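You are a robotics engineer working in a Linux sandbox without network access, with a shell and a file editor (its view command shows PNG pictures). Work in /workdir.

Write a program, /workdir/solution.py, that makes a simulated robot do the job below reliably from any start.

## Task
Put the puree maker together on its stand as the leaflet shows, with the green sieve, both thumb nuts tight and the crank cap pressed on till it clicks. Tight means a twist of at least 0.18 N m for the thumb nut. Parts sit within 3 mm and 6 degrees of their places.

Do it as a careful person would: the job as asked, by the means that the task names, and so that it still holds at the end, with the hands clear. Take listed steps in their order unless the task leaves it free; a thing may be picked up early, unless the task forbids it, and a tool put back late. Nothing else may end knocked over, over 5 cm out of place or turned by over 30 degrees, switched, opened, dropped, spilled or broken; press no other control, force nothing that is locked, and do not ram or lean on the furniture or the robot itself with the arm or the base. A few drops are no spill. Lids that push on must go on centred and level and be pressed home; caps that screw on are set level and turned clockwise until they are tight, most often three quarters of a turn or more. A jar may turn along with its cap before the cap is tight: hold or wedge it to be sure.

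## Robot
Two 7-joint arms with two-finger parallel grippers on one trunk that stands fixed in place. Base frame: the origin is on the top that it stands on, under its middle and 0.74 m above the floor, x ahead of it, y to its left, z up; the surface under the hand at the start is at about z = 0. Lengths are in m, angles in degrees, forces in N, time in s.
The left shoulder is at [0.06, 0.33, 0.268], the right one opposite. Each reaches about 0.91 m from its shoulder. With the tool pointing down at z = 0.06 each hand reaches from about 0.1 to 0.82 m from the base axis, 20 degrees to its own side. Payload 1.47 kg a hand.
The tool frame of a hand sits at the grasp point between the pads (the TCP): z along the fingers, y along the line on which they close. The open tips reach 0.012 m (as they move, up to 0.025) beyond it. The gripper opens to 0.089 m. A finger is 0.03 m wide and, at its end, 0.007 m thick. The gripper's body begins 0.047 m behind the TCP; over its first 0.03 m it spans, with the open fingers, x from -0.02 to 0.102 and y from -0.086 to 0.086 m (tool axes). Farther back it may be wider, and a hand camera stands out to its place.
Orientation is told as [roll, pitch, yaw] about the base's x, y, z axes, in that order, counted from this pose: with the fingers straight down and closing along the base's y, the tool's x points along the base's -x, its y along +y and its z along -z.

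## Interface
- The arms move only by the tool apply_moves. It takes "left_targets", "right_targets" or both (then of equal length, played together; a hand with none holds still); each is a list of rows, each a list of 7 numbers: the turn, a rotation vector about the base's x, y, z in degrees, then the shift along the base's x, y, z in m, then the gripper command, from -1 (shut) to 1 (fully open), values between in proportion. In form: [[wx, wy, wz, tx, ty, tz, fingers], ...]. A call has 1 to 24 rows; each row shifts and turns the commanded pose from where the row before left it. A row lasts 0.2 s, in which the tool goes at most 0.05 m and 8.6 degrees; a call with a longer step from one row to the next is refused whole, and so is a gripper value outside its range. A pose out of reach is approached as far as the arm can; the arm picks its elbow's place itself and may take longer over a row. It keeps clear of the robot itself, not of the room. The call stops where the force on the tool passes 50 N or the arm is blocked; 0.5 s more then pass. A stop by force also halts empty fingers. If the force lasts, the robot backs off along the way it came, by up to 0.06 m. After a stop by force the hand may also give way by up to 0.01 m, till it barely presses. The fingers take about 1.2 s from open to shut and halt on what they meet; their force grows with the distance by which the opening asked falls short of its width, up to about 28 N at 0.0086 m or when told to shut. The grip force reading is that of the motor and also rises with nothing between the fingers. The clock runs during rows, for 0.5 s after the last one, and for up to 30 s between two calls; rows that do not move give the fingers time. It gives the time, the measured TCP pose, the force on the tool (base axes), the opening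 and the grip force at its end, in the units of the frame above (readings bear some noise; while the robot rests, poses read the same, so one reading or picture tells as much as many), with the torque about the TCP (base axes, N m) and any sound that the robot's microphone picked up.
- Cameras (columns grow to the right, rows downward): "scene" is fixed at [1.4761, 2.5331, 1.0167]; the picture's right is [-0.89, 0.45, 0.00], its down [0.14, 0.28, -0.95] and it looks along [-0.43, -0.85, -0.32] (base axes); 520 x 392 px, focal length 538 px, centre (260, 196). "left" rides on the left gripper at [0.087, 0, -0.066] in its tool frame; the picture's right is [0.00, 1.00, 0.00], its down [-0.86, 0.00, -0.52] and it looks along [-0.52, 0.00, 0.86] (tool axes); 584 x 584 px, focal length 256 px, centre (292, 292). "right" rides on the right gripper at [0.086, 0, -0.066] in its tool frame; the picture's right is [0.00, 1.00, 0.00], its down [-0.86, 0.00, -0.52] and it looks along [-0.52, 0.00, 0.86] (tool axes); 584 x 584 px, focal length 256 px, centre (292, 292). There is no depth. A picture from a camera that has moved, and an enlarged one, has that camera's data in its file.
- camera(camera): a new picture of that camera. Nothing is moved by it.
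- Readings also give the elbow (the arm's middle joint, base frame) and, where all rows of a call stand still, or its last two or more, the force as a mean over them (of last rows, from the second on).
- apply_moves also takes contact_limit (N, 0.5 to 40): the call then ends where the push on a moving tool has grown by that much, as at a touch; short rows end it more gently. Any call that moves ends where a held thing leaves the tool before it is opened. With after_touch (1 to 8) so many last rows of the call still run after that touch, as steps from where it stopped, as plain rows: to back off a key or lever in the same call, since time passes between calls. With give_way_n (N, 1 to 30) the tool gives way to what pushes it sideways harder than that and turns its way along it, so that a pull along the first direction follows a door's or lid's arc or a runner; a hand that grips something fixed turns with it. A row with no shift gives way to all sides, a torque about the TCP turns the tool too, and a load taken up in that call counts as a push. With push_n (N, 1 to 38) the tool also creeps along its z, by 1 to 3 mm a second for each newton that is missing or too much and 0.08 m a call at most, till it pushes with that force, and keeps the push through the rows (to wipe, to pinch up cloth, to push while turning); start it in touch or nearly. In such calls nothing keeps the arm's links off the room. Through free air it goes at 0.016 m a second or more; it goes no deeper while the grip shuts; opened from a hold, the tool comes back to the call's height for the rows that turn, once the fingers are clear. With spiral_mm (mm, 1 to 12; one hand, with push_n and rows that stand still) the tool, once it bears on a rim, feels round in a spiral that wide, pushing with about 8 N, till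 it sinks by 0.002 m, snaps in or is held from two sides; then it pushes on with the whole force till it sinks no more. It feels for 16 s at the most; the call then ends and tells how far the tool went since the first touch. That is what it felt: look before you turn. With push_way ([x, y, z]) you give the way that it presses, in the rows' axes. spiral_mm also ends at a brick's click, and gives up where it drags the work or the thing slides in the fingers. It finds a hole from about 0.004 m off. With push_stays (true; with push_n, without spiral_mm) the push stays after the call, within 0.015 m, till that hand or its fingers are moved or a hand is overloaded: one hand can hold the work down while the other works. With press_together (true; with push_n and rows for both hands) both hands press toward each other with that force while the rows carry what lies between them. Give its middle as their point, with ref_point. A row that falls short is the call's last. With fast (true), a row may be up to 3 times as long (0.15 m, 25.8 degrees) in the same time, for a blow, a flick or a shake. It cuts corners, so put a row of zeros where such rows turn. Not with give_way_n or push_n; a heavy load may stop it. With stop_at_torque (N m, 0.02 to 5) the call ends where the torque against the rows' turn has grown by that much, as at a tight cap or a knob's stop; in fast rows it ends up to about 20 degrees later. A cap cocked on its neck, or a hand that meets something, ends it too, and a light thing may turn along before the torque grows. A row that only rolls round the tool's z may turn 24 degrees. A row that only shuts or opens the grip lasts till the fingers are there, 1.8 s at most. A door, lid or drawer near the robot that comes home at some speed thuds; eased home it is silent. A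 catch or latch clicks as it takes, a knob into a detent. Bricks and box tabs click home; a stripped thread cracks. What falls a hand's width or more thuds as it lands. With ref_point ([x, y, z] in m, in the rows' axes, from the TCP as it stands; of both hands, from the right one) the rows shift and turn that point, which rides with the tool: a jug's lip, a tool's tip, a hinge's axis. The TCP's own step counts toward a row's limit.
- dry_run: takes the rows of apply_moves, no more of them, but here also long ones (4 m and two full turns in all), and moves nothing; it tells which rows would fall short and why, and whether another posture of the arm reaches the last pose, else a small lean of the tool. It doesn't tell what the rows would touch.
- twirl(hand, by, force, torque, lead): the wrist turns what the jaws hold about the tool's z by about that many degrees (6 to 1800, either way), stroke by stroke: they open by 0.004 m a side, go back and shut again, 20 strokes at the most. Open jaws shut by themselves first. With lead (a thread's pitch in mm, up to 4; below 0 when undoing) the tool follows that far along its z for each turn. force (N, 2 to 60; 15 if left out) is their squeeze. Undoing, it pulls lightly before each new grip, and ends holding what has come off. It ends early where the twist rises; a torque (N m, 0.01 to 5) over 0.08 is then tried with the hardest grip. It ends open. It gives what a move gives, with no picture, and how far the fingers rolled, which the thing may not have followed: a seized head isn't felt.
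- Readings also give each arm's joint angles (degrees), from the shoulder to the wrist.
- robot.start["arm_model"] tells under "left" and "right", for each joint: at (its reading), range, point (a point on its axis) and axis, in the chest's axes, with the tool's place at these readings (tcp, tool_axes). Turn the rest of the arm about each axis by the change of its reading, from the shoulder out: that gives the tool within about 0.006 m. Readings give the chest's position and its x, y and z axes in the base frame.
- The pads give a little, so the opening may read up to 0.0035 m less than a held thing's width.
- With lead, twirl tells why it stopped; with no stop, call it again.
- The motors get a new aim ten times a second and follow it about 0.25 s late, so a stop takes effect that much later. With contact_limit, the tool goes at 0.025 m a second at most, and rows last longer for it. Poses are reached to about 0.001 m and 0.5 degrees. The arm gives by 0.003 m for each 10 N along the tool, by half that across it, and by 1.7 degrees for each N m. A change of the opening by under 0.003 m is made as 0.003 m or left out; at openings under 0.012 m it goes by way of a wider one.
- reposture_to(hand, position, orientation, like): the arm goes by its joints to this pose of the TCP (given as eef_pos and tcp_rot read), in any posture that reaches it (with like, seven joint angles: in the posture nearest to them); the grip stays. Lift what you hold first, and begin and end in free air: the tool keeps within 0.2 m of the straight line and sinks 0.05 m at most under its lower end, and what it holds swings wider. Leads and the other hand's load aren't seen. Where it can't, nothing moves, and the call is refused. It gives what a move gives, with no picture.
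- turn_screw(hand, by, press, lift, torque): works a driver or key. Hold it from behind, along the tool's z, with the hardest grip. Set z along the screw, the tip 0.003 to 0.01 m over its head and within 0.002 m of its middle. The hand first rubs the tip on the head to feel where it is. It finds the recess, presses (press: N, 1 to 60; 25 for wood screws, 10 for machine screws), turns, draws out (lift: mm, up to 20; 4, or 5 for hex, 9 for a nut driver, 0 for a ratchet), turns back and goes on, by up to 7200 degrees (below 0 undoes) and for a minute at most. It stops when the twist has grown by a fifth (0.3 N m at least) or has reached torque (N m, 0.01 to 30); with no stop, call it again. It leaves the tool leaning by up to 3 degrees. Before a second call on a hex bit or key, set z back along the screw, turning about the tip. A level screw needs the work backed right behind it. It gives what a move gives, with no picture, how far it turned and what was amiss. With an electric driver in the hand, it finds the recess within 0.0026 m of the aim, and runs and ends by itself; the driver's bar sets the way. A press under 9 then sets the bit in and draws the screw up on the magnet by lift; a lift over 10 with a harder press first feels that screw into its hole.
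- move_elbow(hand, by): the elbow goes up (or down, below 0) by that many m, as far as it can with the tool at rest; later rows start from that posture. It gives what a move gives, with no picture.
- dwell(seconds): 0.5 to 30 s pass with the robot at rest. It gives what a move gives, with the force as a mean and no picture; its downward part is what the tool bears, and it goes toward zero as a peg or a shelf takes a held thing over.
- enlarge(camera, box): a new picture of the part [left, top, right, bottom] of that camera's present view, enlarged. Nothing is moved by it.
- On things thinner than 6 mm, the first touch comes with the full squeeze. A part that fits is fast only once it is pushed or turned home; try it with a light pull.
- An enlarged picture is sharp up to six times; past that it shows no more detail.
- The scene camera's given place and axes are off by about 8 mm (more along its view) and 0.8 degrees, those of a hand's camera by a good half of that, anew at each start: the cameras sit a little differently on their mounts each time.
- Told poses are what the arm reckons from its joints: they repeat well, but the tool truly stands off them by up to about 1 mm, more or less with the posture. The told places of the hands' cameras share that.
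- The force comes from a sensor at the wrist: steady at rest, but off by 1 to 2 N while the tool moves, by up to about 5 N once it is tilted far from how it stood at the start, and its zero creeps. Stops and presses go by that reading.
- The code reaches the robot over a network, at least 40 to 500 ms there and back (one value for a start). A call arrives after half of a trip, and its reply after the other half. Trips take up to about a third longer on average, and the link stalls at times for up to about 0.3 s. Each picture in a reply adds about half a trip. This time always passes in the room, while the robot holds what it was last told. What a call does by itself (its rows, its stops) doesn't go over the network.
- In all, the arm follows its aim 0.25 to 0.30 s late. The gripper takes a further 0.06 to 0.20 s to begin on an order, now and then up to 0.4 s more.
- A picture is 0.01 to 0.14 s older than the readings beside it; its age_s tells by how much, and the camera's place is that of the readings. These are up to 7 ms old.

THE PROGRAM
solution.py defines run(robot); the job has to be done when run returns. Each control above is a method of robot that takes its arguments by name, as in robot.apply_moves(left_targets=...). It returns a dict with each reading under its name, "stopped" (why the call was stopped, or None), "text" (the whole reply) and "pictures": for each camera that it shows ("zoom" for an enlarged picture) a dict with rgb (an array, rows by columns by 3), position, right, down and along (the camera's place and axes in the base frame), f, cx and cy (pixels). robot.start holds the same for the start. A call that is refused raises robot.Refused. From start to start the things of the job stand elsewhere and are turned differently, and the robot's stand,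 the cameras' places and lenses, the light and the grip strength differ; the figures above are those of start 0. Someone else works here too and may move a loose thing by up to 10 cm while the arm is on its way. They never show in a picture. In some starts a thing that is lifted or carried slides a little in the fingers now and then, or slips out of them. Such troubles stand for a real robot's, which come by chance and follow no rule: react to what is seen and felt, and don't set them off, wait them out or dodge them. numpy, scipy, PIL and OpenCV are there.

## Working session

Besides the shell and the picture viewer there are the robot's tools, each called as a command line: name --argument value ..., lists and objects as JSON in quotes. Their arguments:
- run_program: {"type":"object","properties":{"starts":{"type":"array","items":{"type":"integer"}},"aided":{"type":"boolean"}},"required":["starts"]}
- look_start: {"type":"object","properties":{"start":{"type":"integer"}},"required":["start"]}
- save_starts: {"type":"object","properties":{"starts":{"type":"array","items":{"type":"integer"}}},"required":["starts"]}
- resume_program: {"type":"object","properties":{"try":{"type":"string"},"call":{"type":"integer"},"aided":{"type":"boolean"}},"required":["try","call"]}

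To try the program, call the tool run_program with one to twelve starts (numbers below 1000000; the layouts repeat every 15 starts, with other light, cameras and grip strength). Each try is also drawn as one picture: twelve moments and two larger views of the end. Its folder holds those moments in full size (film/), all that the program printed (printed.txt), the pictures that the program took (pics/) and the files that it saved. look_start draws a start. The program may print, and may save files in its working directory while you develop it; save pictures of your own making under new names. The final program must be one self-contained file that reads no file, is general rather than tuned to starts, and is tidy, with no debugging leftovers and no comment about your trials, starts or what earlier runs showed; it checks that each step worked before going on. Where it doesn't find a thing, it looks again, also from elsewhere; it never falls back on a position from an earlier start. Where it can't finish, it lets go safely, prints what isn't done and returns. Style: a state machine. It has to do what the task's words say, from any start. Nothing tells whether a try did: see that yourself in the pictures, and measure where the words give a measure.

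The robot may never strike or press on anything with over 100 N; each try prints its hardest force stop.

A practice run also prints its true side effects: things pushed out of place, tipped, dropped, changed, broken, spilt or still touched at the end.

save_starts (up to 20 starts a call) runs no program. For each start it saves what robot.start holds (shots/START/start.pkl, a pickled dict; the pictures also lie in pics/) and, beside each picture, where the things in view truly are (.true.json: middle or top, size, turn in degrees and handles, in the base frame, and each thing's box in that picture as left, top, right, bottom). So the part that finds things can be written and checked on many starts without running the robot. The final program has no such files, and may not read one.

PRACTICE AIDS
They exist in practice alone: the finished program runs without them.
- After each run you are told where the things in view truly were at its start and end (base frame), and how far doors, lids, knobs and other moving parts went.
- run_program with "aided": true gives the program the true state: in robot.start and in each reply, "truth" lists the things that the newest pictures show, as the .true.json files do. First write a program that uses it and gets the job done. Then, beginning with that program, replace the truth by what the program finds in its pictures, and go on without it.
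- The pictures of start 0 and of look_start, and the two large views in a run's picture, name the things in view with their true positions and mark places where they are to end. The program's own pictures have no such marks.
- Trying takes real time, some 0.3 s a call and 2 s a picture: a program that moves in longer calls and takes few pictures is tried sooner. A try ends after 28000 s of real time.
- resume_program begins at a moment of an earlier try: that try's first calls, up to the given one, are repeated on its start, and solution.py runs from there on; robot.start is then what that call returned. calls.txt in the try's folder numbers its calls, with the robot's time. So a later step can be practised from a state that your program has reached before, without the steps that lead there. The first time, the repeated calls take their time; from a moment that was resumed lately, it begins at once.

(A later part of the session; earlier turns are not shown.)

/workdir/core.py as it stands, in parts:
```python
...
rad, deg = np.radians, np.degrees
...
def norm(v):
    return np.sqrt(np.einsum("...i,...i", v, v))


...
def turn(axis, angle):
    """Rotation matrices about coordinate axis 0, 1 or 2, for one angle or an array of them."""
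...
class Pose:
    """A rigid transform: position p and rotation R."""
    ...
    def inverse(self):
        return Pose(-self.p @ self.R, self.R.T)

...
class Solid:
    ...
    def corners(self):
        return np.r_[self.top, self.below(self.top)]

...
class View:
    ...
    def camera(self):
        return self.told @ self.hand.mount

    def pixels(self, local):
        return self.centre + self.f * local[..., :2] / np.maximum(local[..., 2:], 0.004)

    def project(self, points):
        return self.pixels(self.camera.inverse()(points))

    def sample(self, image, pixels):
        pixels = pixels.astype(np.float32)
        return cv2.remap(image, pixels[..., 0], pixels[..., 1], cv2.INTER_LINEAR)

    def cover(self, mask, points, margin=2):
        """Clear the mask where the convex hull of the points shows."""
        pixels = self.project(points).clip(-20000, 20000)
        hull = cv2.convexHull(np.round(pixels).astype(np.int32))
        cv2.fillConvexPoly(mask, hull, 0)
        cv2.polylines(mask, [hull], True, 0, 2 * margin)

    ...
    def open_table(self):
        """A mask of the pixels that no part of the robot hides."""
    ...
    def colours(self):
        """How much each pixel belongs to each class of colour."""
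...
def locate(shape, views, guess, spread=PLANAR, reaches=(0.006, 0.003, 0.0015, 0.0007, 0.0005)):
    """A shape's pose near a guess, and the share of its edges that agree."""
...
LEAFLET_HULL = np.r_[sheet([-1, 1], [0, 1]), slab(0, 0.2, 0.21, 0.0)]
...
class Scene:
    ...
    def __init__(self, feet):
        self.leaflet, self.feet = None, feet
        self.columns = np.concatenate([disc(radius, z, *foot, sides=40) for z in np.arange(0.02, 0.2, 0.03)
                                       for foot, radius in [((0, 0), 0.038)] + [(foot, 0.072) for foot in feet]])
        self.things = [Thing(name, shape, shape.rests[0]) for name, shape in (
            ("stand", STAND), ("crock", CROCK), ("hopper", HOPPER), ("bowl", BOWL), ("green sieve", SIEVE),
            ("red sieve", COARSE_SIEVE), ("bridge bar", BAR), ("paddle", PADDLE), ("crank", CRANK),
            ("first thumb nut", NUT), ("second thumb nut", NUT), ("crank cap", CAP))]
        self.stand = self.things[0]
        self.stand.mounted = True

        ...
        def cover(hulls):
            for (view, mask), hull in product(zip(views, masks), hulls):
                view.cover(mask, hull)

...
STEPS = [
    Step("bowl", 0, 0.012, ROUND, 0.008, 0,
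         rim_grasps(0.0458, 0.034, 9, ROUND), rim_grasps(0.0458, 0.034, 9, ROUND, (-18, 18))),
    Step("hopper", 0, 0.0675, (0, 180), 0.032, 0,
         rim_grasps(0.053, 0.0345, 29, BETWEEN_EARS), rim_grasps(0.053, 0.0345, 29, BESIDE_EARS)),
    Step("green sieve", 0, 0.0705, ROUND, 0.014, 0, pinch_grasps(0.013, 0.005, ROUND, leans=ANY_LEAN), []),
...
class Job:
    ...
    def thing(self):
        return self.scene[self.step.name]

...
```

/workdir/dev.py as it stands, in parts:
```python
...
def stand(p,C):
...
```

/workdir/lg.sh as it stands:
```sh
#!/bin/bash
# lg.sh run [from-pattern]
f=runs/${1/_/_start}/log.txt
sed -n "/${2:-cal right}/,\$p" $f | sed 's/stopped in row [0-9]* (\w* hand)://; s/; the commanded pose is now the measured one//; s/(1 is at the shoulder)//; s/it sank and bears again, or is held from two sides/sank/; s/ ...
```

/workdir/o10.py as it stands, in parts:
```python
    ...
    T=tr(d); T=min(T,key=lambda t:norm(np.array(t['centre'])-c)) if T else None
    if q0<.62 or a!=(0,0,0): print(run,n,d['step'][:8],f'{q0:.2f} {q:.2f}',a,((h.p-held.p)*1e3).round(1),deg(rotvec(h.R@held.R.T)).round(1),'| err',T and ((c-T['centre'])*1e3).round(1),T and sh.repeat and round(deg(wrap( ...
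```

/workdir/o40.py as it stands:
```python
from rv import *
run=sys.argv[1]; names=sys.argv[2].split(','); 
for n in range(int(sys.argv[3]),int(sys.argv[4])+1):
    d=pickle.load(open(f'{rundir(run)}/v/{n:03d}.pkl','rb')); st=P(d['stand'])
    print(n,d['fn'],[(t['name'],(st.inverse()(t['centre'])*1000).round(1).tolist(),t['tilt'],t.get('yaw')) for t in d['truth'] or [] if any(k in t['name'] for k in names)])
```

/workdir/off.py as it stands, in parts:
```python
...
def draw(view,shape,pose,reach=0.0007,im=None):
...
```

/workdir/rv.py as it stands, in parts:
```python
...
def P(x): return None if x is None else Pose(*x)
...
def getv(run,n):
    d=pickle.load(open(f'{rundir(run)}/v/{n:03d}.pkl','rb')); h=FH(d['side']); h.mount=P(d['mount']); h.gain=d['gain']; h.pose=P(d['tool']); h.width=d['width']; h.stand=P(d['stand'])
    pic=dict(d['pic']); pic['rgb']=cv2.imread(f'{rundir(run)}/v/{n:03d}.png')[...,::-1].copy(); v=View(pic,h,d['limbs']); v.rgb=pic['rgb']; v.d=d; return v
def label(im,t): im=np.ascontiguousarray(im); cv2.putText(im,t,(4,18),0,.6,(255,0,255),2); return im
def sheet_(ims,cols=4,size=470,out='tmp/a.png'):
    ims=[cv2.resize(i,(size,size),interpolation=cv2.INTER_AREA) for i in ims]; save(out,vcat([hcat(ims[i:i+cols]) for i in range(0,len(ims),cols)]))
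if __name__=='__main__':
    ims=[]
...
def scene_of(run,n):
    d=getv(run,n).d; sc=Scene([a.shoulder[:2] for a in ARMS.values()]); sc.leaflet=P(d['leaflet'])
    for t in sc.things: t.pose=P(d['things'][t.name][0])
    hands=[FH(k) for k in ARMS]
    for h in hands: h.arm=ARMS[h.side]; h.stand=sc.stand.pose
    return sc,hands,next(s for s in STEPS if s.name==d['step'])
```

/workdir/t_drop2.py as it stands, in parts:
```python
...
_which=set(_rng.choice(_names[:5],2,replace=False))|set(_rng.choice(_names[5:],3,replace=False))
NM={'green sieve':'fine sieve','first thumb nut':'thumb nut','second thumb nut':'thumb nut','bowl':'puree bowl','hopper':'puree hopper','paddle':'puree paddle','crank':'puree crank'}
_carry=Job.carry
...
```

```bash
cd /workdir && for s in 130 131 132 133 134 135 136 137 138 139 140 141; do echo "== $s"; grep -h "DROPPED\|TRUTH\|RETAKE\|EXAMINE" runs/026_start$s/log.txt | cut -d' ' -f3- | cut -c1-110 | awk '{k=$2 $3 $4 $5 $6 $7; if(k!=p) print; p=k}' | head -22; done
```

```text
== 130
v40 DROPPED green sieve 0.96 at [-0.00 0.00 0.17]
v40   RETAKE [-0.18 -0.23 -0.71] 0.00
v41   TRUTH (([0.00 0.00 0.0650], 180))
== 131
v24 DROPPED bowl 0.63 at [-0.01 0.02 0.07]
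v25   TRUTH (([-0.03 0.04 0.0430], 8))
v28   EXAMINE 3 0.62 0 0 [0.36 0.19 0.0120] 0.00
v37   TRUTH (([-0.03 0.04 0.0430], 8))
v39   EXAMINE 3 0.60 0 0 [0.36 0.19 0.0120] 0.00
v48   TRUTH (([-0.03 0.04 0.0430], 8))
v50   EXAMINE 3 0.62 0 0 [0.36 0.19 0.0120] 0.00
v56   TRUTH (([-0.03 0.04 0.0430], 8))
v58   EXAMINE 3 0.61 0 0 [0.36 0.19 0.0120] 0.00
v65   TRUTH (([-0.03 0.04 0.0430], 8))
v67   EXAMINE 3 0.62 0 0 [0.36 0.19 0.0120] 0.00
v73   TRUTH (([-0.03 0.04 0.0430], 8))
v75   EXAMINE 3 0.61 0 0 [0.36 0.19 0.0120] 0.00
v82   TRUTH (([-0.03 0.04 0.0430], 8))
v84   EXAMINE 3 0.61 0 0 [0.36 0.19 0.0120] 0.00
v93   TRUTH (([-0.03 0.04 0.0430], 8))
v95   EXAMINE 3 0.61 0 0 [0.36 0.19 0.0120] 0.00
v101   TRUTH (([-0.03 0.04 0.0430], 8))
v103   EXAMINE 3 0.61 0 0 [0.36 0.19 0.0120] 0.00
v109   TRUTH (([-0.03 0.04 0.0430], 8))
v111   EXAMINE 3 0.60 0 0 [0.36 0.19 0.0120] 0.00
== 132
v29 DROPPED bowl 1 at [-0.00 -0.00 0.05]
v29   RETAKE [0.16 0.91 -0.09] 0.0066
v30   TRUTH (([-0.00 0.00 0.0670], 3))
v44   TRUTH (([-0.14 0.09 0.0250], 0))
v46   EXAMINE 3 0.83 0 0 [0.26 -0.02 0.00] 72.6
v57 DROPPED green sieve 0.79 at [-0.02 -0.00 0.17]
v58   TRUTH (([-0.01 -0.00 0.0880], 22))
== 133
v18 DROPPED bowl 0.93 at [0.00 -0.00 0.05]
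v18   RETAKE [0.67 -0.11 1.3] 0.0072
v19   TRUTH (([0.00 0.00 0.0670], 3))
v32 DROPPED hopper 0.88 at [-0.00 -0.00 0.17]
v32   RETAKE [-0.22 -0.15 -0.32] 0.00
v33   TRUTH (([-0.00 0.11 0.0250], 0))
v36   EXAMINE 3 0.75 0 0 [0.34 0.11 0.00] 63.9
v66 DROPPED first thumb nut 0.96 at [-0.08 -0.00 0.17]
v66   RETAKE [-0.73 1.1 -0.74] 0.0077
v67   TRUTH (([-0.12 -0.09 0.0090], 180), ([0.25 0.23 0.0090], 0))
v68   TRUTH (([-0.12 -0.09 0.0090], 180), ([0.24 0.23 0.0090], 0))
v70   EXAMINE 3 0.95 180 0 [0.14 0.22 0.0162] 0.00
v72   TRUTH (([0.33 0.19 0.0090], 180), ([0.25 0.23 0.0090], 0))
v74   EXAMINE 3 0.94 180 0 [0.42 -0.22 0.0162] 0.00
v76   TRUTH (([-0.14 0.14 0.0130], 90), ([0.24 0.23 0.0090], 0))
v78   EXAMINE 3 0.89 90 0 [0.38 0.25 0.0143] -90.0
v80   TRUTH (([0.23 -0.06 0.0090], 0))
v82   EXAMINE 3 0.95 0 0 [0.17 -0.12 0.00] 27.0
v93 DROPPED second thumb nut 0.80 at [0.09 0.02 0.17]
v94   TRUTH (([-0.08 -0.00 0.13], 0), ([0.12 0.14 0.0090], 0))
v95   TRUTH (([-0.09 -0.00 0.13], 0), ([0.11 0.14 0.0090], 0))
v97   EXAMINE 3 0.89 0 0 [0.37 -0.01 0.00] 9.0
== 134
v39 DROPPED green sieve 1 at [-0.23 -0.09 0.03]
v40   TRUTH (([-0.27 -0.10 0.0090], 0))
v43   EXAMINE 3 0.95 0 0 [0.43 0.45 0.00] 0.00
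v53 DROPPED paddle 0.50 at [0.11 0.12 0.10]
v54   TRUTH (([0.18 0.05 0.0210], 111))
v57   EXAMINE 3 0.70 111 20 [0.24 -0.01 0.03] 141.6
v60   TRUTH (([0.31 0.13 0.0210], 111))
v62   EXAMINE 3 0.78 111 20 [0.19 -0.16 0.03] 122.9
== 135
v41 DROPPED hopper 0.70 at [-0.10 0.02 0.17]
v42   TRUTH (([-0.08 0.12 0.0250], 0))
v45   EXAMINE 3 0.82 0 0 [0.45 0.17 0.00] 43.5
v68 DROPPED bridge bar 0.91 at [-0.00 0.00 0.19]
v68   RETAKE [0.31 0.45 -0.13] 0.00
v69   TRUTH (([0.01 0.05 0.11], 17))
== 136
v39 DROPPED green sieve 0.97 at [0.00 0.00 0.15]
v39   RETAKE [0.13 -0.13 -0.71] 0.0129
v40   TRUTH (([0.00 0.00 0.11], 0))
v59 DROPPED bridge bar 0.63 at [0.11 0.01 0.18]
v60   TRUTH (([0.15 0.03 0.0090], 175))
v63   EXAMINE 3 0.64 0 0 [0.42 -0.27 0.00] 109.5
v74 DROPPED first thumb nut low at [-0.08 -0.00 0.15]
v74   RETAKE [-0.28 0.15 -0.34] 0.0075
v75   TRUTH (([0.35 0.12 0.0090], 0), ([-0.01 0.03 0.0850], 169))
v79   EXAMINE 2 0.22 90 0 [0.02 0.03 0.0143] 60.0
v87   TRUTH (([0.35 0.12 0.0090], 0), ([-0.01 0.03 0.0850], 169))
v88   EXAMINE 2 0.15 90 0 [0.01 -0.03 0.0143] -70.0
v102   TRUTH (([0.35 0.12 0.0090], 0), ([-0.01 0.03 0.0850], 169))
v103   EXAMINE 2 0.00 0 0 [0.00 0.00 0.00] 0.00
v115   TRUTH (([0.35 0.12 0.0090], 0), ([-0.01 0.03 0.0850], 169))
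v117   EXAMINE 3 0.19 90 0 [0.30 0.53 0.0143] 70.0
== 137
v18 DROPPED bowl 0.35 at [-0.15 -0.09 0.07]
v19   TRUTH (([-0.19 -0.07 0.0260], 0))
v22   EXAMINE 3 0.90 0 0 [0.39 0.37 0.00] 0.00
v62 DROPPED bridge bar 1 at [-0.00 -0.00 0.19]
v62   RETAKE [0.93 -0.99 -5.5] 0.00
v63   TRUTH (([-0.00 0.00 0.13], 0))
== 138
v34 DROPPED hopper 1 at [0.00 -0.00 0.17]
v34   RETAKE [-0.14 0.13 0.12] 0.00
v35   TRUTH (([0.04 -0.10 0.0330], 11))
v38   EXAMINE 3 0.63 0 0 [0.13 0.17 0.00] 49.4
v44   TRUTH (([0.04 -0.10 0.0330], 11))
v46   EXAMINE 3 0.57 0 0 [0.13 0.17 0.00] 49.4
v53   TRUTH (([0.04 -0.10 0.0330], 11))
v55   EXAMINE 3 0.55 0 0 [0.13 0.17 0.00] 49.4
v61   TRUTH (([0.04 -0.10 0.0330], 11))
v62   EXAMINE 2 0.51 0 0 [0.13 0.16 0.00] 49.4
== 139
v25 DROPPED bowl 0.54 at [-0.01 0.04 0.07]
v26   TRUTH (([-0.02 0.10 0.0430], 70))
v34   EXAMINE 3 0.49 0 0 [0.36 -0.09 0.00] 0.00
== 140
v30 DROPPED bowl 0.99 at [-0.00 0.00 0.17]
v30   RETAKE [-0.41 0.40 -0.17] 0.00
v31   TRUTH (([-0.02 0.13 0.0260], 0))
v34   EXAMINE 3 0.85 0 0 [0.41 0.11 0.00] 0.00
v45 DROPPED hopper 0.89 at [0.00 -0.00 0.17]
v45   RETAKE [0.88 -1.1 -2.5] 0.0056
v46   TRUTH (([-0.03 0.01 0.12], 20))
v49   TRUTH (([-0.18 0.11 0.0250], 0))
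v51   EXAMINE 3 0.91 0 0 [0.52 0.24 0.00] 72.6
v99 DROPPED first thumb nut 0.78 at [-0.10 0.01 0.17]
v100   TRUTH (([-0.17 -0.15 0.0090], 0), ([-0.11 0.03 0.0210], 0))
v103   EXAMINE 3 0.61 0 0 [0.40 0.25 0.0120] 36.0
v119 DROPPED second thumb nut 0.49 at [-0.04 -0.08 0.15]
v120   TRUTH (([-0.02 -0.05 0.0210], 3), ([-0.09 -0.00 0.13], 0))
v123   TRUTH (([-0.02 -0.05 0.0210], 3), ([-0.08 0.00 0.13], 0))
v124   EXAMINE 2 0.20 90 0 [0.02 -0.03 0.0143] -50.0
v128   TRUTH (([-0.02 -0.05 0.0210], 3), ([-0.09 -0.00 0.13], 0))
v128   EXAMINE 1 0.25 90 0 [-0.00 0.04 0.0143] 100.0
v142   TRUTH (([-0.02 -0.05 0.0210], 3), ([-0.08 0.00 0.13], 0))
v144   EXAMINE 3 0.15 90 0 [0.34 -0.52 0.0143] 140.0
v148   TRUTH (([-0.02 -0.05 0.0210], 3), ([-0.08 0.00 0.13], 0))
v150   EXAMINE 3 0.03 90 0 [0.37 -0.45 0.0143] -30.0
== 141
v29 DROPPED bowl 0.88 at [-0.00 0.00 0.05]
v29   RETAKE [-0.48 0.33 -0.59] 0.0064
v30   TRUTH (([0.00 -0.00 0.0590], 1))
v56 DROPPED paddle 0.87 at [0.00 0.00 0.15]
v56   RETAKE [0.38 0.55 -30.4] 0.0108
v57   TRUTH (([-0.01 -0.00 0.15], 27))
v76 DROPPED first thumb nut 0.89 at [-0.09 -0.00 0.17]
v76   RETAKE [0.45 -0.23 -0.14] 0.0076
v77   TRUTH (([-0.31 -0.07 0.0090], 0), ([0.23 0.03 0.0090], 0))
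v92   EXAMINE 3 0.00 0 0 [0.00 0.00 0.00] 0.00
```

```bash
cd /workdir && export OMP_NUM_THREADS=1; ./lg.sh 026_134 "DROPPED paddle" 200 | head -24; ./lg.sh 026_141 "DROPPED first" 160 | head -12; python3 o40.py 026_141 nut 77 80;  python3 - <<'EOF'
from rv import *
ims=[]
for r,n in (('026_130',41),('026_131',27),('026_132',58),('026_137',63),('026_138',37),('026_139',33),('026_140',122),('026_136',75)):
    v=getv(r,n); im=v.rgb
    if v.f<300:
        c=v.project(v.hand.stand.p+[0,0,.06]).astype(int).clip(100,484); im=cv2.resize(im[c[1]-100:c[1]+100,c[0]-100:c[0]+100],(584,584),interpolation=cv2.INTER_CUBIC)
    ims.append(label(im,f'{r} {n}'))
sheet_(ims,4,400)
EOF
```

```text
349s c193 v53 DROPPED paddle 0.50 at [0.11 0.12 0.10]
349s c193 v53   carried False 0.03 [-2 20 -19 -21 -6 1 -17]
349s c193 v53   LOST [0.31 0.0306 0.16] 0.0317
353s c197 v54   TRUTH (([0.18 0.05 0.0210], 111))
353s c197 v54   search [0.24 -0.01 0.03]
359s c199 v55   TRUTH (([0.18 0.05 0.0210], 111))
377s c206 v57   EXAMINE 3 0.70 111 20 [0.24 -0.01 0.03] 141.6
387s c208 v57 PADDLE right cost 16.4 FALLEN 111.0 111.0 lean 15.0 0.02 [0.18 -0.16 0.03] [94 13 -21 139 -14 37 -50] [60 -7 8 162 -13 38 -25]
397s c213 v57   TURN 0.0117
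418s c226 v58   search None
423s c228 v59   search [0.19 -0.16 0.03]
426s c230 v60   TRUTH (([0.31 0.13 0.0210], 111))
433s c234 v62   EXAMINE 3 0.78 111 20 [0.19 -0.16 0.03] 122.9
440s c236 v62 PADDLE right cost 1.9 FALLEN 111.0 21.0 lean 30.0 0.0110 [0.06 0.14 0.03] [74 5 0 148 -17 54 -15] [154 41 -47 115 -31 63 130]
450s c241 v62   TURN 0.0117
460s c246 v62 REFUSED reposture_to it found no way there; nothing moved
472s c251 v62 REFUSED reposture_to it found no way there; nothing moved
472s c252 v62 REFUSED reposture_to it found no way there; nothing moved
472s c253 v62 REFUSED reposture_to it found no way there; nothing moved
489s c255 v62    * apply_moves  {'heard': 'thud, thud'}
493s c259 v63   search None
498s c261 v64   search None
504s c263 v65   search None
509s c265 v66   search None
493s c324 v76 DROPPED first thumb nut 0.89 at [-0.09 -0.00 0.17]
493s c324 v76   carried True 0.0300 [-5 -4 5 -3 -2 7 2]
493s c324 v76   LOST [0.24 -0.13 0.20] 0.0488
500s c328 v76   RETAKE [0.45 -0.23 -0.14] 0.0076
504s c333 v77   TRUTH (([-0.31 -0.07 0.0090], 0), ([0.23 0.03 0.0090], 0))
504s c333 v77   search None
506s c335 v78   search None
511s c337 v79   search None
517s c339 v80   search None
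522s c341 v81   search None
526s c343 v82   search None
532s c345 v83   search None
77 ['_lk2', 'search'] [('thumb nut', [-306.0, -72.5, 9.0], 0, 114.0), ('thumb nut', [227.6, 32.9, 9.0], 0, 166.0)]
78 ['_lk2', 'lookouts'] [('thumb nut', [-306.0, -72.5, 9.0], 0, 114.0), ('thumb nut', [227.6, 32.9, 9.0], 0, 166.0)]
79 ['_lk2', 'lookouts'] [('thumb nut', [-306.0, -72.5, 9.0], 0, 114.0), ('thumb nut', [227.6, 32.9, 9.0], 0, 166.0)]
80 ['_lk2', 'lookouts'] [('thumb nut', [-306.0, -72.5, 9.0], 0, 114.0), ('thumb nut', [227.6, 32.9, 9.0], 0, 166.0)]
```

View /workdir/tmp/a.png

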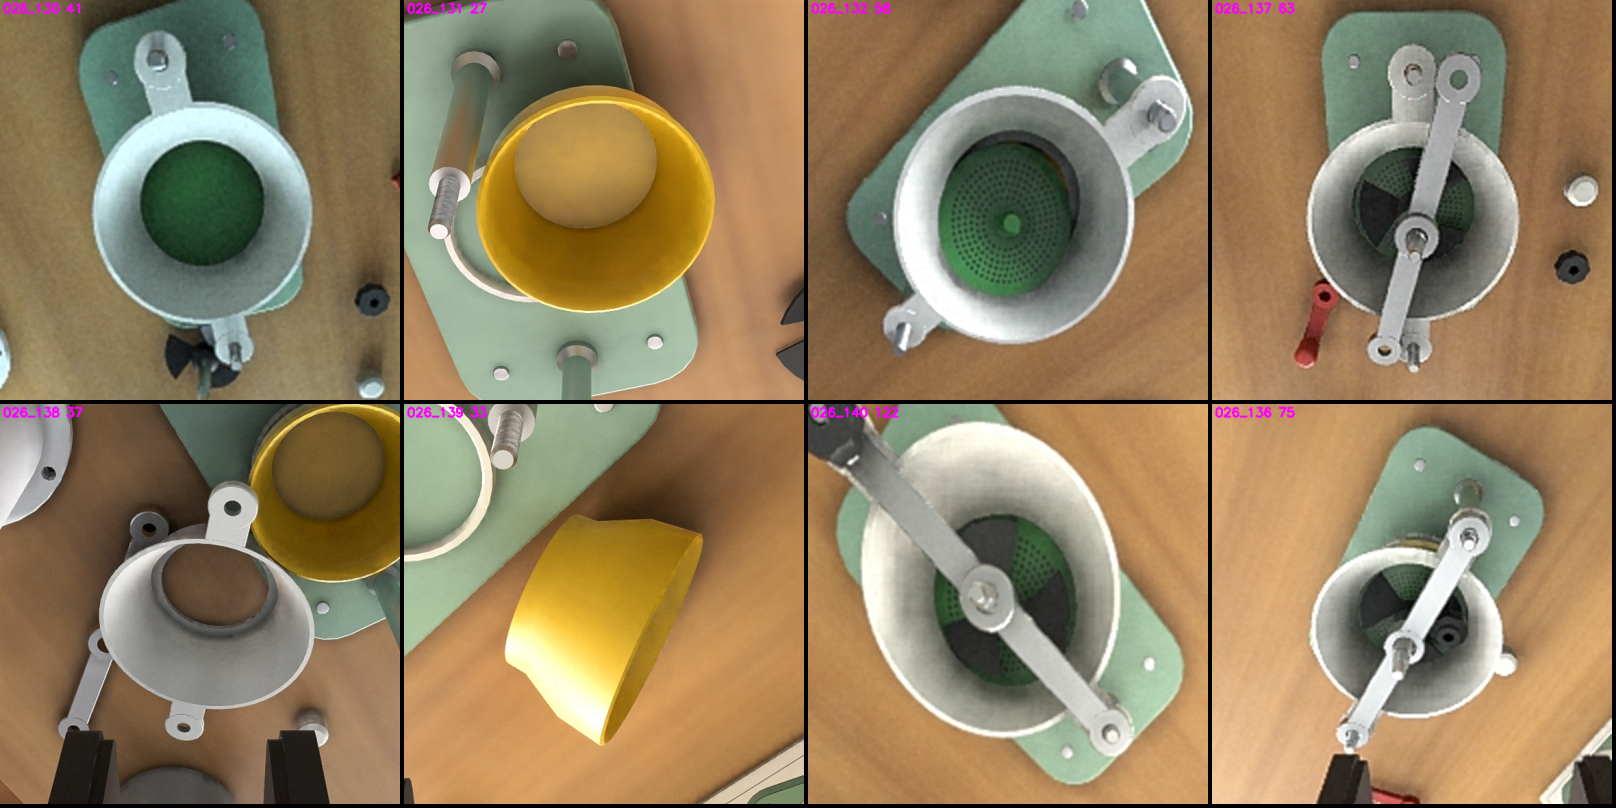

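```bash
cd /workdir && export OMP_NUM_THREADS=1; python3 - <<'EOF'
from rv import *
ims=[]
for n in (77,78,79,80,81,82,83,84):
    v=getv('026_141',n); im=v.rgb.copy(); p=v.hand.stand([-.306,-.0725,.009]); c=v.project(p).astype(int)
    m=v.open_table(); v.cover(m,P(v.d['leaflet'])(LEAFLET_HULL)); im[m<.5]//=2
    cv2.circle(im,tuple(c.tolist()),14,(255,0,255),1); ims.append(label(im,f'{n}'))
print(p)
sheet_(ims,4,470)
EOF
grep -n "" runs/026_start134/log.txt | sed -n '/c241 /,/c259 /p' | cut -c1-220; cat src/b_kin.py
```

```text
[ 0.0331 -0.0221  0.009 ]
71:450s c241 v62   TURN 0.0117
72:460s c246 v62 REFUSED reposture_to it found no way there; nothing moved
73:472s c251 v62 REFUSED reposture_to it found no way there; nothing moved
74:472s c252 v62 REFUSED reposture_to it found no way there; nothing moved
75:472s c253 v62 REFUSED reposture_to it found no way there; nothing moved
76:489s c255 v62    * apply_moves  {'heard': 'thud, thud'}
77:493s c259 v63   search None


# ---------------------------------------------------------------- kinematics

HAND_CORNERS = np.array([(0, 0.05, 0.025), (0, -0.05, 0.025), (0.103, 0, -0.053), (-0.056, 0, -0.078),
                         (0, 0.09, -0.04), (0, -0.09, -0.04)])


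class Arm:
    """Forward and closed-form inverse kinematics, with all joints counted about +z or +y."""

    def __init__(self, model, chest):
        points, axes = np.array(model["point"]), unit(np.array(model["axis"]))
        tcp, frame = np.array(model["tcp"]), np.array(model["tool_axes"]).T
        for i, reading in enumerate(rad(model["at"])):
            back = rotmat(-reading * axes[i])
            points[i + 1:] = (points[i + 1:] - points[i]) @ back.T + points[i]
            axes[i + 1:] = axes[i + 1:] @ back.T
            tcp, frame = back @ (tcp - points[i]) + points[i], back @ frame
        self.sign = np.sign(axes.sum(1))
        self.low, self.high = np.sort(rad(model["range"]) * self.sign[:, None]).T
        self.shoulder = points[0] + chest
        self.upper, self.fore, self.hand = (
            link * (1, 0, 1) for link in (points[3] - points[0], points[4] - points[3], tcp - points[4]))
        self.flange = np.round(frame)

    def forward(self, q):
        """Elbow, wrist and TCP positions and the tool's rotation."""
        q = np.asarray(q)
        m = turn(2, q[..., 0]) @ turn(1, q[..., 1]) @ turn(2, q[..., 2])
        elbow = self.shoulder + m @ self.upper
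        m = m @ turn(1, q[..., 3])
        wrist = elbow + m @ self.fore
        m = m @ turn(2, q[..., 4]) @ turn(1, q[..., 5])
        return elbow, wrist, wrist + m @ self.hand, m @ turn(2, q[..., 6]) @ self.flange

    def tool(self, q):
        return Pose(*self.forward(q)[2:])

    def lowest(self, q):
        """The height of the lowest point of the arm beyond its shoulder, over all the given postures."""
        elbow, wrist, tcp, frame = self.forward(q)
        hand = tcp[..., 2, None] + frame[..., 2, :] @ HAND_CORNERS.T
        return min(hand.min(), elbow[..., 2].min() - 0.06, wrist[..., 2].min() - 0.06)

    def limbs(self, q):
        """Spheres (x, y, z, radius) along the arm, from its foot to the gripper's body."""
        elbow, wrist, tcp, frame = self.forward(q)
        joints = [self.shoulder * (1, 1, 0), self.shoulder, elbow, wrist, tcp - 0.25 * frame[:, 2],
                  tcp - 0.11 * frame[:, 2]]
        return np.concatenate([np.c_[np.linspace(a, b, n), np.full(n, r)] for a, b, n, r in zip(
            joints, joints[1:], (7, 7, 8, 2, 4), (0.065, 0.065, 0.055, 0.05, 0.05))])

    def postures(self, pose):
        """The joint angles that reach a pose, sampled over the last joint's range."""
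        q7 = rad(np.arange(-170, 171, 5.0))
        m6 = pose.R @ self.flange.T @ turn(2, -q7)
        wrist, hinge = pose.p - self.shoulder - m6 @ self.hand, m6[..., 1]
        a, b = norm(self.upper), norm(self.fore)
        bend = (norm(wrist) ** 2 - a * a - b * b) / (2 * a * b)
        q4 = (np.arccos(bend.clip(-1, 1)) + np.arctan2(self.upper[0], self.upper[2])
              - np.arctan2(self.fore[0], self.fore[2]))
        elbow = turn(1, q4)
        line, forearm = unit(self.upper + elbow @ self.fore), elbow[..., 2]
        along = (line * forearm).sum(1)
        across = forearm - along[:, None] * line
        local = np.stack([line, unit(across), np.cross(line, unit(across))], -2)
        wrist = unit(wrist)
        lean = (wrist * hinge).sum(1)
        side = hinge - lean[:, None] * wrist
        swivel = -along * lean / np.maximum(norm(across) * norm(side), 1e-9)
        possible = (abs(bend) < 1) & (abs(swivel) < 1)
        rest = np.sqrt((1 - swivel ** 2).clip(0))[:, None] * np.cross(wrist, unit(side))
        found = []
        for branch in (1, -1):
            out = swivel[:, None] * unit(side) + branch * rest
            m3 = np.stack([wrist, out, np.cross(wrist, out)], -1) @ local
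            n = np.swapaxes(m3 @ elbow, 1, 2) @ m6
            q5, q6 = np.arctan2(-n[:, 0, 1], n[:, 1, 1]), np.arctan2(-n[:, 2, 0], n[:, 2, 2])
            for s in (1, -1):
                q = np.c_[np.arctan2(s * m3[:, 1, 2], s * m3[:, 0, 2]), s * np.arccos(m3[:, 2, 2].clip(-1, 1)),
                          np.arctan2(s * m3[:, 2, 1], -s * m3[:, 2, 0]), q4, q5, q6, q7]
                found.append(q[possible & ((q > self.low) & (q < self.high)).all(1)])
        return np.concatenate(found)

    def strain(self, q):
        """A cost that grows near the joints' ends, with a stretched arm and with the elbow's swivel."""
        room = np.minimum(q - self.low, self.high - q)
        near_end = (np.maximum(0, 1 - room / rad([25, 35, 25, 14, 12, 15, 35])) ** 2).sum(-1)
        stretched = np.maximum(0, 1 - (q[..., 3] - rad(22)) / rad(35)) ** 2
        swivel = np.sin(q[..., 4]) ** 2 + 0.3 * q[..., 2] ** 2
        return 4 * near_end + 4 * stretched + swivel
```

View /workdir/tmp/a.png

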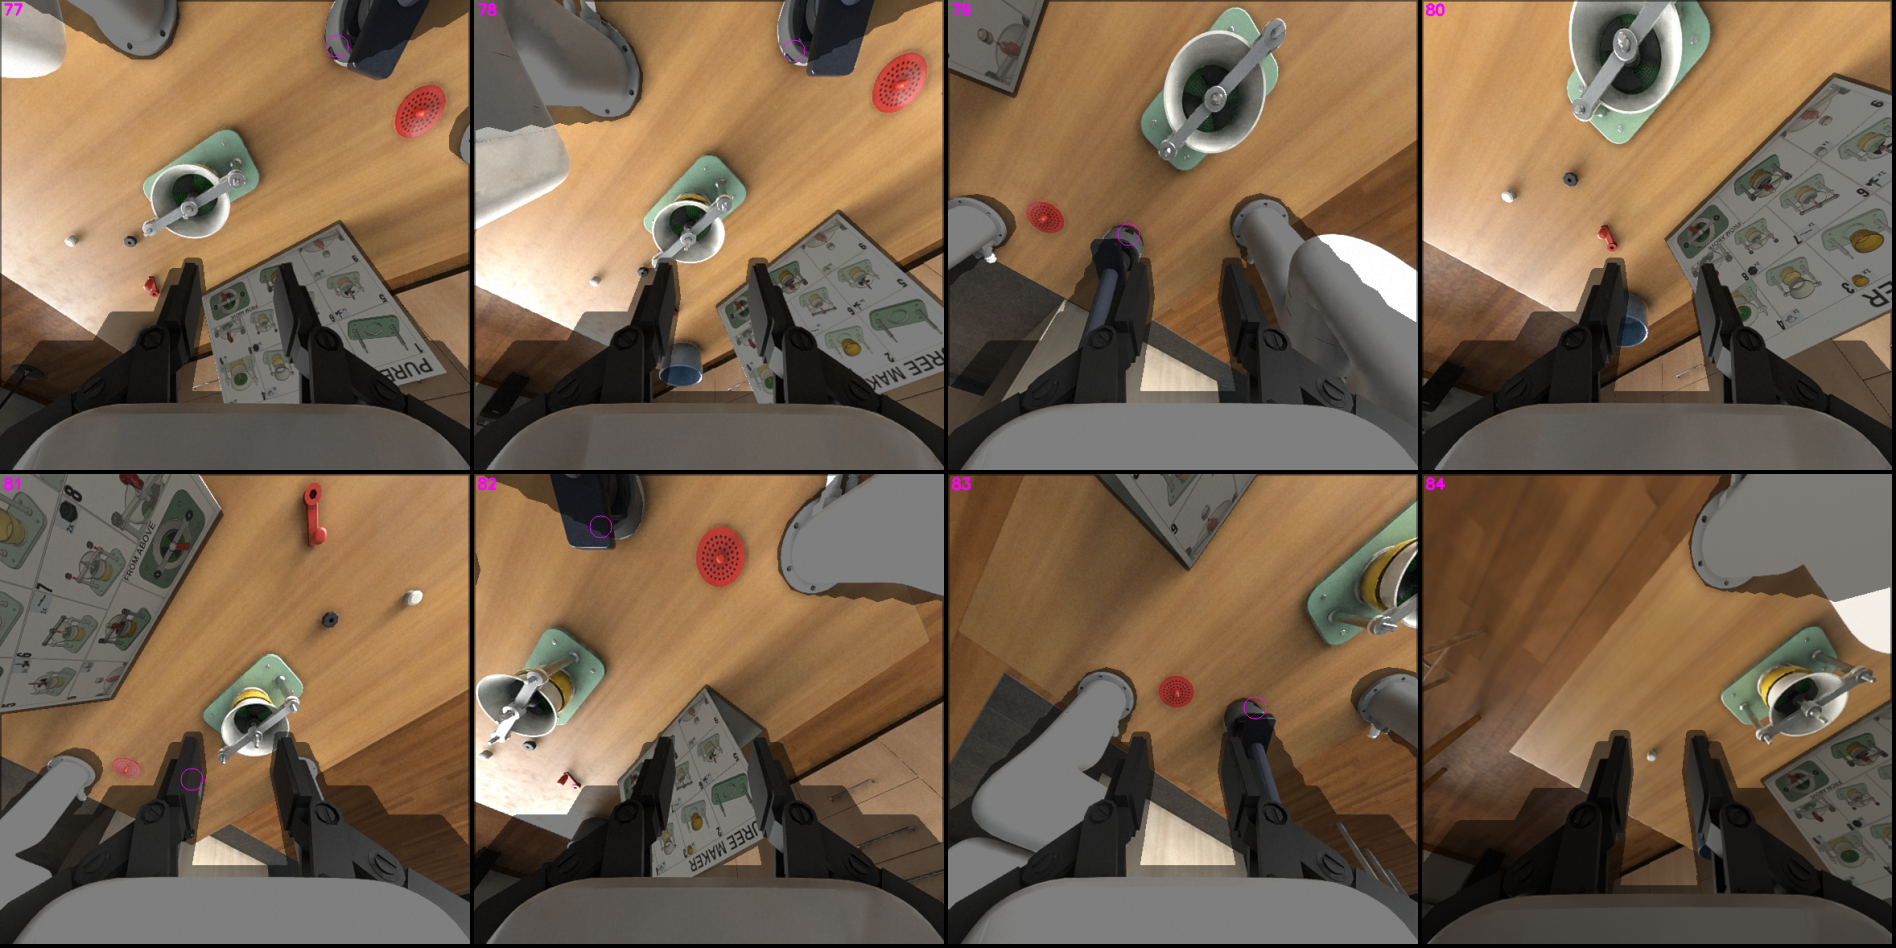

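```bash
cd /workdir && export OMP_NUM_THREADS=1; cp -r src tmp/src_v8; cat off.py | head -60; cat ed.py; cat build.py
```

```text
# offline helpers on top of core
import pickle,json,glob,time
from core import *
from dev import hcat,vcat,save
np.set_printoptions(precision=4,suppress=True,linewidth=170)
_st=pickle.load(open('shots/0/start.pkl','rb')); ARMS={k:Arm(_st['arm_model'][k],_st['chest position']) for k in('left','right')}
class FH:
    def __init__(s,side): s.side=side; s.mount=Pose(); s.gain=np.ones(3,np.float32); s.q=None; s.shunned=[]; s.lens=Pose((.087,0,-.066)); s.arm=ARMS[side]
def mkview(pic,rd,h):
    h.pose=Pose(rd[h.side+'_eef_pos'],Rotation.from_euler('xyz',rd[h.side+'_tcp_rot'],degrees=True).as_matrix()@TOOL_DOWN); h.width=rd[h.side+'_width']
    h.q=rad(rd[h.side+'_joint angles'])
    limbs=np.concatenate([ARMS[k].limbs(rad(rd[k+'_joint angles'])*ARMS[k].sign) for k in ARMS]); v=View(pic,h,limbs); v.rgb=pic['rgb']; return v
def truth(s):
    T={}
    for f in glob.glob(f'shots/{s%15}/pics/000_*.true.json'):
        for t in json.load(open(f))['things']: T[(t['name'],tuple(t['centre']))]=t
    return list(T.values())
def draw(view,shape,pose,reach=0.0007,im=None):
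    im=view.rgb.copy() if im is None else im
    m=view.open_part(); loc=view.camera.inverse()@pose
    for c in cv2.findContours((m<.5).astype(np.uint8),cv2.RETR_LIST,cv2.CHAIN_APPROX_SIMPLE)[0]: cv2.polylines(im,[c],True,(0,255,255),1)
    pts,at,n,ok=view.edges(shape,loc,reach,m); px=view.pixels(loc(pts)); r=abs(((px-at)*n).sum(1))
    for p,a,o,e in zip(px,at,ok,r):
        cv2.circle(im,tuple(np.round(p*4).astype(int)),6,(0,0,255) if o and e<1.5+.0001*view.f/loc.p[2] else (255,0,255),-1,cv2.LINE_AA,2)
    return im
import re
def sub(f,a,b):
    f='src/'+f+'.py'; s=open(f).read(); assert s.count(a)==1,(f,s.count(a),a); open(f,'w').write(s.replace(a,b))
def body(name,new,f='h_job'):
    f='src/'+f+'.py'; s=open(f).read()
    m=re.search(r'(?ms)^    def %s\(self.*?(?=^\n(    def|    @|    #|\n(def|class|#|@) ?)|\Z)'%name,s); open(f,'w').write(s[:m.start()]+new.lstrip('\n')+s[m.end():])
def func(f,name,new):
    f='src/'+f+'.py'; s=open(f).read()
    m=re.search(r'(?ms)^def %s\(.*?(?=^\n\n\S|\Z)'%name,s); open(f,'w').write(s[:m.start()]+new.lstrip('\n')+s[m.end():])
import sys,glob,re
src=''.join(open(f).read() for f in sorted(glob.glob('/workdir/src/*.py')))
clean=re.sub(r'(?m)^ *note\(.*\n','',src)
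open('/workdir/core.py','w').write(clean)
for f in sys.argv[1:]: src+='\n\n'+open(f).read()
open('/workdir/solution.py','w').write(src if sys.argv[1:] else clean)
```

```bash
cd /workdir && export OMP_NUM_THREADS=1; python3 build.py; cat > o41.py <<'EOF'
from rv import *
NM={'bowl':'puree bowl','hopper':'puree hopper','green sieve':'fine sieve','paddle':'puree paddle','bridge bar':'bridge bar','crank':'puree crank','crank cap':'crank cap'}
ANY=(0.004,0.004,0.004,0.1,0.1,0.1)
def evidence(self,thing,view):
    shape=thing.shape
    known=[other for other in self.things if other.pose and other is not thing]
    def covered(things):
        mask=np.ones(view.raw.shape[:2],np.float32)
        for other in things:
            local=view.camera.inverse()(other.skin)
            for (u,v),z in zip(view.pixels(local).clip(-9999,9999),local[:,2]):
                cv2.circle(mask,(int(u),int(v)),int(0.005*view.f/max(z,.05)),0,-1)
        return mask
    same=covered([o for o in known if o.shape.colour==shape.colour or o is self.stand and shape.colour=='light'])
    c=view.colours[shape.colour]
    return (c*same-(1-c)*(0.3+0.7*covered([o for o in known if o.mounted])))*view.open_table()
def attitude(self,thing,views,middle,half,dbg=None):
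    shape,rng=thing.shape,np.random.default_rng(0)
    maps=[evidence(self,thing,v) for v in views]
    if dbg is not None: dbg+=maps
    centre=shape.corners.mean(0); k=slice(None,None,max(1,len(shape.points)//40))
    pts,nrm=shape.points[k]-centre,shape.normals[k]
    probes=np.r_[pts-0.0025*nrm,pts+0.004*nrm].astype(np.float32); w=np.repeat([1,-.5],len(pts))/len(pts)
    def scores(p,R,blurred):
        world=p[:,None].astype(np.float32)+probes@np.swapaxes(R,1,2).astype(np.float32)
        s=np.mean([v.sample(m,v.project(world))@w for v,m in zip(views,blurred)],0)
        return s-20*np.maximum(0,-world[...,2].min(1)-0.004)
    def blur(s): return [cv2.GaussianBlur(m,(0,0),s*v.f/norm(v.camera.p-middle)) for v,m in zip(views,maps)]
    N=30000; B=blur(.008); P_,R_,S_=[],[],[]
    for _ in range(4):
        p=middle*(1,1,0)+rng.uniform((-half,-half,0),(half,half,.17),(N,3))
        R=turn(2,rng.uniform(0,7,N))@turn(1,rng.normal(0,.9,N))@turn(2,rng.uniform(0,7,N))
        P_.append(p);R_.append(R);S_.append(scores(p,R,B))
    p,R,s=map(np.concatenate,(P_,R_,S_))
    for size,n in ((.008,1500),(.005,600),(.003,200),(.0015,100)):
        top=np.argsort(-s)[:n]; p,R=p[top],R[top]; B=blur(size); s=scores(p,R,B)
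        for _ in range(40):
            z=rng.uniform(.2,1.5,(n,1))*size
            p2,R2=p+rng.normal(0,z,(n,3)),Rotation.from_rotvec(rng.normal(0,z/shape.radius,(n,3))).as_matrix()@R
            s2=scores(p2,R2,B); b=s2>s; p[b],R[b],s[b]=p2[b],R2[b],s2[b]
    found=[]; seen=[]
    for i in np.argsort(-s):
        g=Pose(p[i]-R[i]@centre,R[i]); c=g(shape.points[k])
        if len(found)<12 and all(cKDTree(g(shape.points)).query(o)[0].max()>0.004 for o in seen):
            seen.append(c); pose,q=locate(shape,views,g,ANY); found.append((q,s[i],pose))
    return sorted(found,key=lambda f:-f[0]-f[1])
def case(run,ns):
    sc,hands,step=scene_of(run,ns[0]); k=[s.name for s in STEPS].index(step.name)
    for s in STEPS[:k]: sc[s.name].mounted=True
    views=[getv(run,n) for n in ns]; th=sc[step.name]; T=[t for v in views for t in v.d['truth'] or [] if t['name']==NM.get(step.name,'thumb nut')]
    return sc,th,views,T
if __name__=='__main__':
    ims=[]
    for run,ns in (('026_131',(26,27,28)),('026_138',(36,37,38)),('026_139',(32,33,34)),('026_136',(61,62,63)),('026_132',(58,59,60)),('026_137',(63,64,65)),('026_135',(69,70,71)),('026_134',(55,56,57))):
        sc,th,views,T=case(run,ns); t0=time.time(); mid=np.array(T[0]['centre'])+(.02,-.02,0); dbg=[]
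        F=attitude(sc,th,views,mid,.1,dbg)
        print(run,th.name,T[0]['centre'],T[0]['tilt'],f'{time.time()-t0:.1f}s')
        for q,s,pose in F[:4]: print(f'    q {q:.2f} s {s:.2f}',pose((th.shape.corners.min(0)+th.shape.corners.max(0))/2),f'{deg(pose.tilt):.0f}')
        v=views[1]; im=draw(v,th.shape,F[0][2]); m=np.repeat(((dbg[1]+1)*127).astype(np.uint8)[...,None],3,2)
        if v.f<300:
            c=v.project(mid).astype(int).clip(80,504); im,m=(a[c[1]-80:c[1]+80,c[0]-80:c[0]+80] for a in (im,m))
        ims+=[label(cv2.resize(im,(400,400)),run),cv2.resize(m,(400,400))]
    sheet_(ims,4,380)
EOF
python3 o41.py
```

```text
026_131 bowl [0.358, 0.19, 0.043] 8 4.8s
    q 0.18 s 0.56 [0.3641 0.1977 0.0626] 135
    q 0.20 s 0.46 [0.3519 0.1929 0.056 ] 57
    q 0.16 s 0.45 [0.3514 0.1919 0.0535] 75
    q 0.15 s 0.46 [0.3477 0.1891 0.0481] 76
026_138 hopper [0.131, 0.167, 0.033] 11 5.1s
    q 0.25 s 0.42 [0.1345 0.1618 0.0623] 176
    q 0.14 s 0.23 [0.097  0.1313 0.1034] 101
    q 0.11 s 0.25 [0.1649 0.2036 0.1084] 68
    q 0.09 s 0.26 [0.1646 0.2048 0.1081] 69
026_139 bowl [0.355, -0.1, 0.043] 70 4.0s
    q 0.26 s 0.10 [ 0.3693 -0.0062  0.1673] 64
    q 0.18 s 0.10 [ 0.3668 -0.0241  0.1565] 55
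    q 0.16 s 0.09 [ 0.381  -0.0361  0.1754] 47
    q 0.14 s 0.11 [ 0.3616 -0.0403  0.1723] 22
026_136 bridge bar [0.422, -0.274, 0.009] 175 4.3s
    q 0.56 s 0.95 [ 0.4207 -0.2734  0.0164] 6
    q 0.54 s 0.92 [ 0.4205 -0.2736  0.0154] 21
    q 0.46 s 0.88 [ 0.4193 -0.274   0.0095] 15
    q 0.53 s 0.80 [ 0.4205 -0.2737  0.0156] 22
026_132 green sieve [0.297, -0.186, 0.088] 22 4.1s
    q 1.00 s 0.99 [ 0.2996 -0.1871  0.0879] 24
    q 1.00 s 0.98 [ 0.2947 -0.1842  0.075 ] 160
    q 1.00 s 0.96 [ 0.2996 -0.1871  0.0879] 24
    q 1.00 s 0.96 [ 0.2996 -0.1871  0.0879] 24
026_137 bridge bar [0.309, 0.194, 0.126] 0 4.1s
    q 0.83 s 0.48 [0.3074 0.1918 0.1256] 1
    q 0.80 s 0.49 [0.3071 0.1915 0.1239] 2
    q 0.82 s 0.47 [0.3072 0.1916 0.1245] 1
    q 0.81 s 0.47 [0.3071 0.1915 0.123 ] 2
026_135 bridge bar [0.334, 0.154, 0.114] 17 4.2s
    q 0.32 s 0.38 [0.4491 0.0899 0.2019] 61
    q 0.27 s 0.40 [0.4538 0.1139 0.1629] 53
    q 0.26 s 0.40 [0.4887 0.0883 0.2037] 94
    q 0.26 s 0.37 [0.4774 0.1255 0.195 ] 42
026_134 paddle [0.219, 0.031, 0.021] 111 4.0s
    q 0.16 s 0.16 [ 0.2725 -0.0768  0.1594] 96
    q 0.15 s 0.13 [ 0.2139 -0.0957  0.1365] 100
    q 0.16 s 0.09 [ 0.1964 -0.0838  0.1509] 106
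    q 0.07 s 0.15 [ 0.2662 -0.0863  0.1629] 96
```

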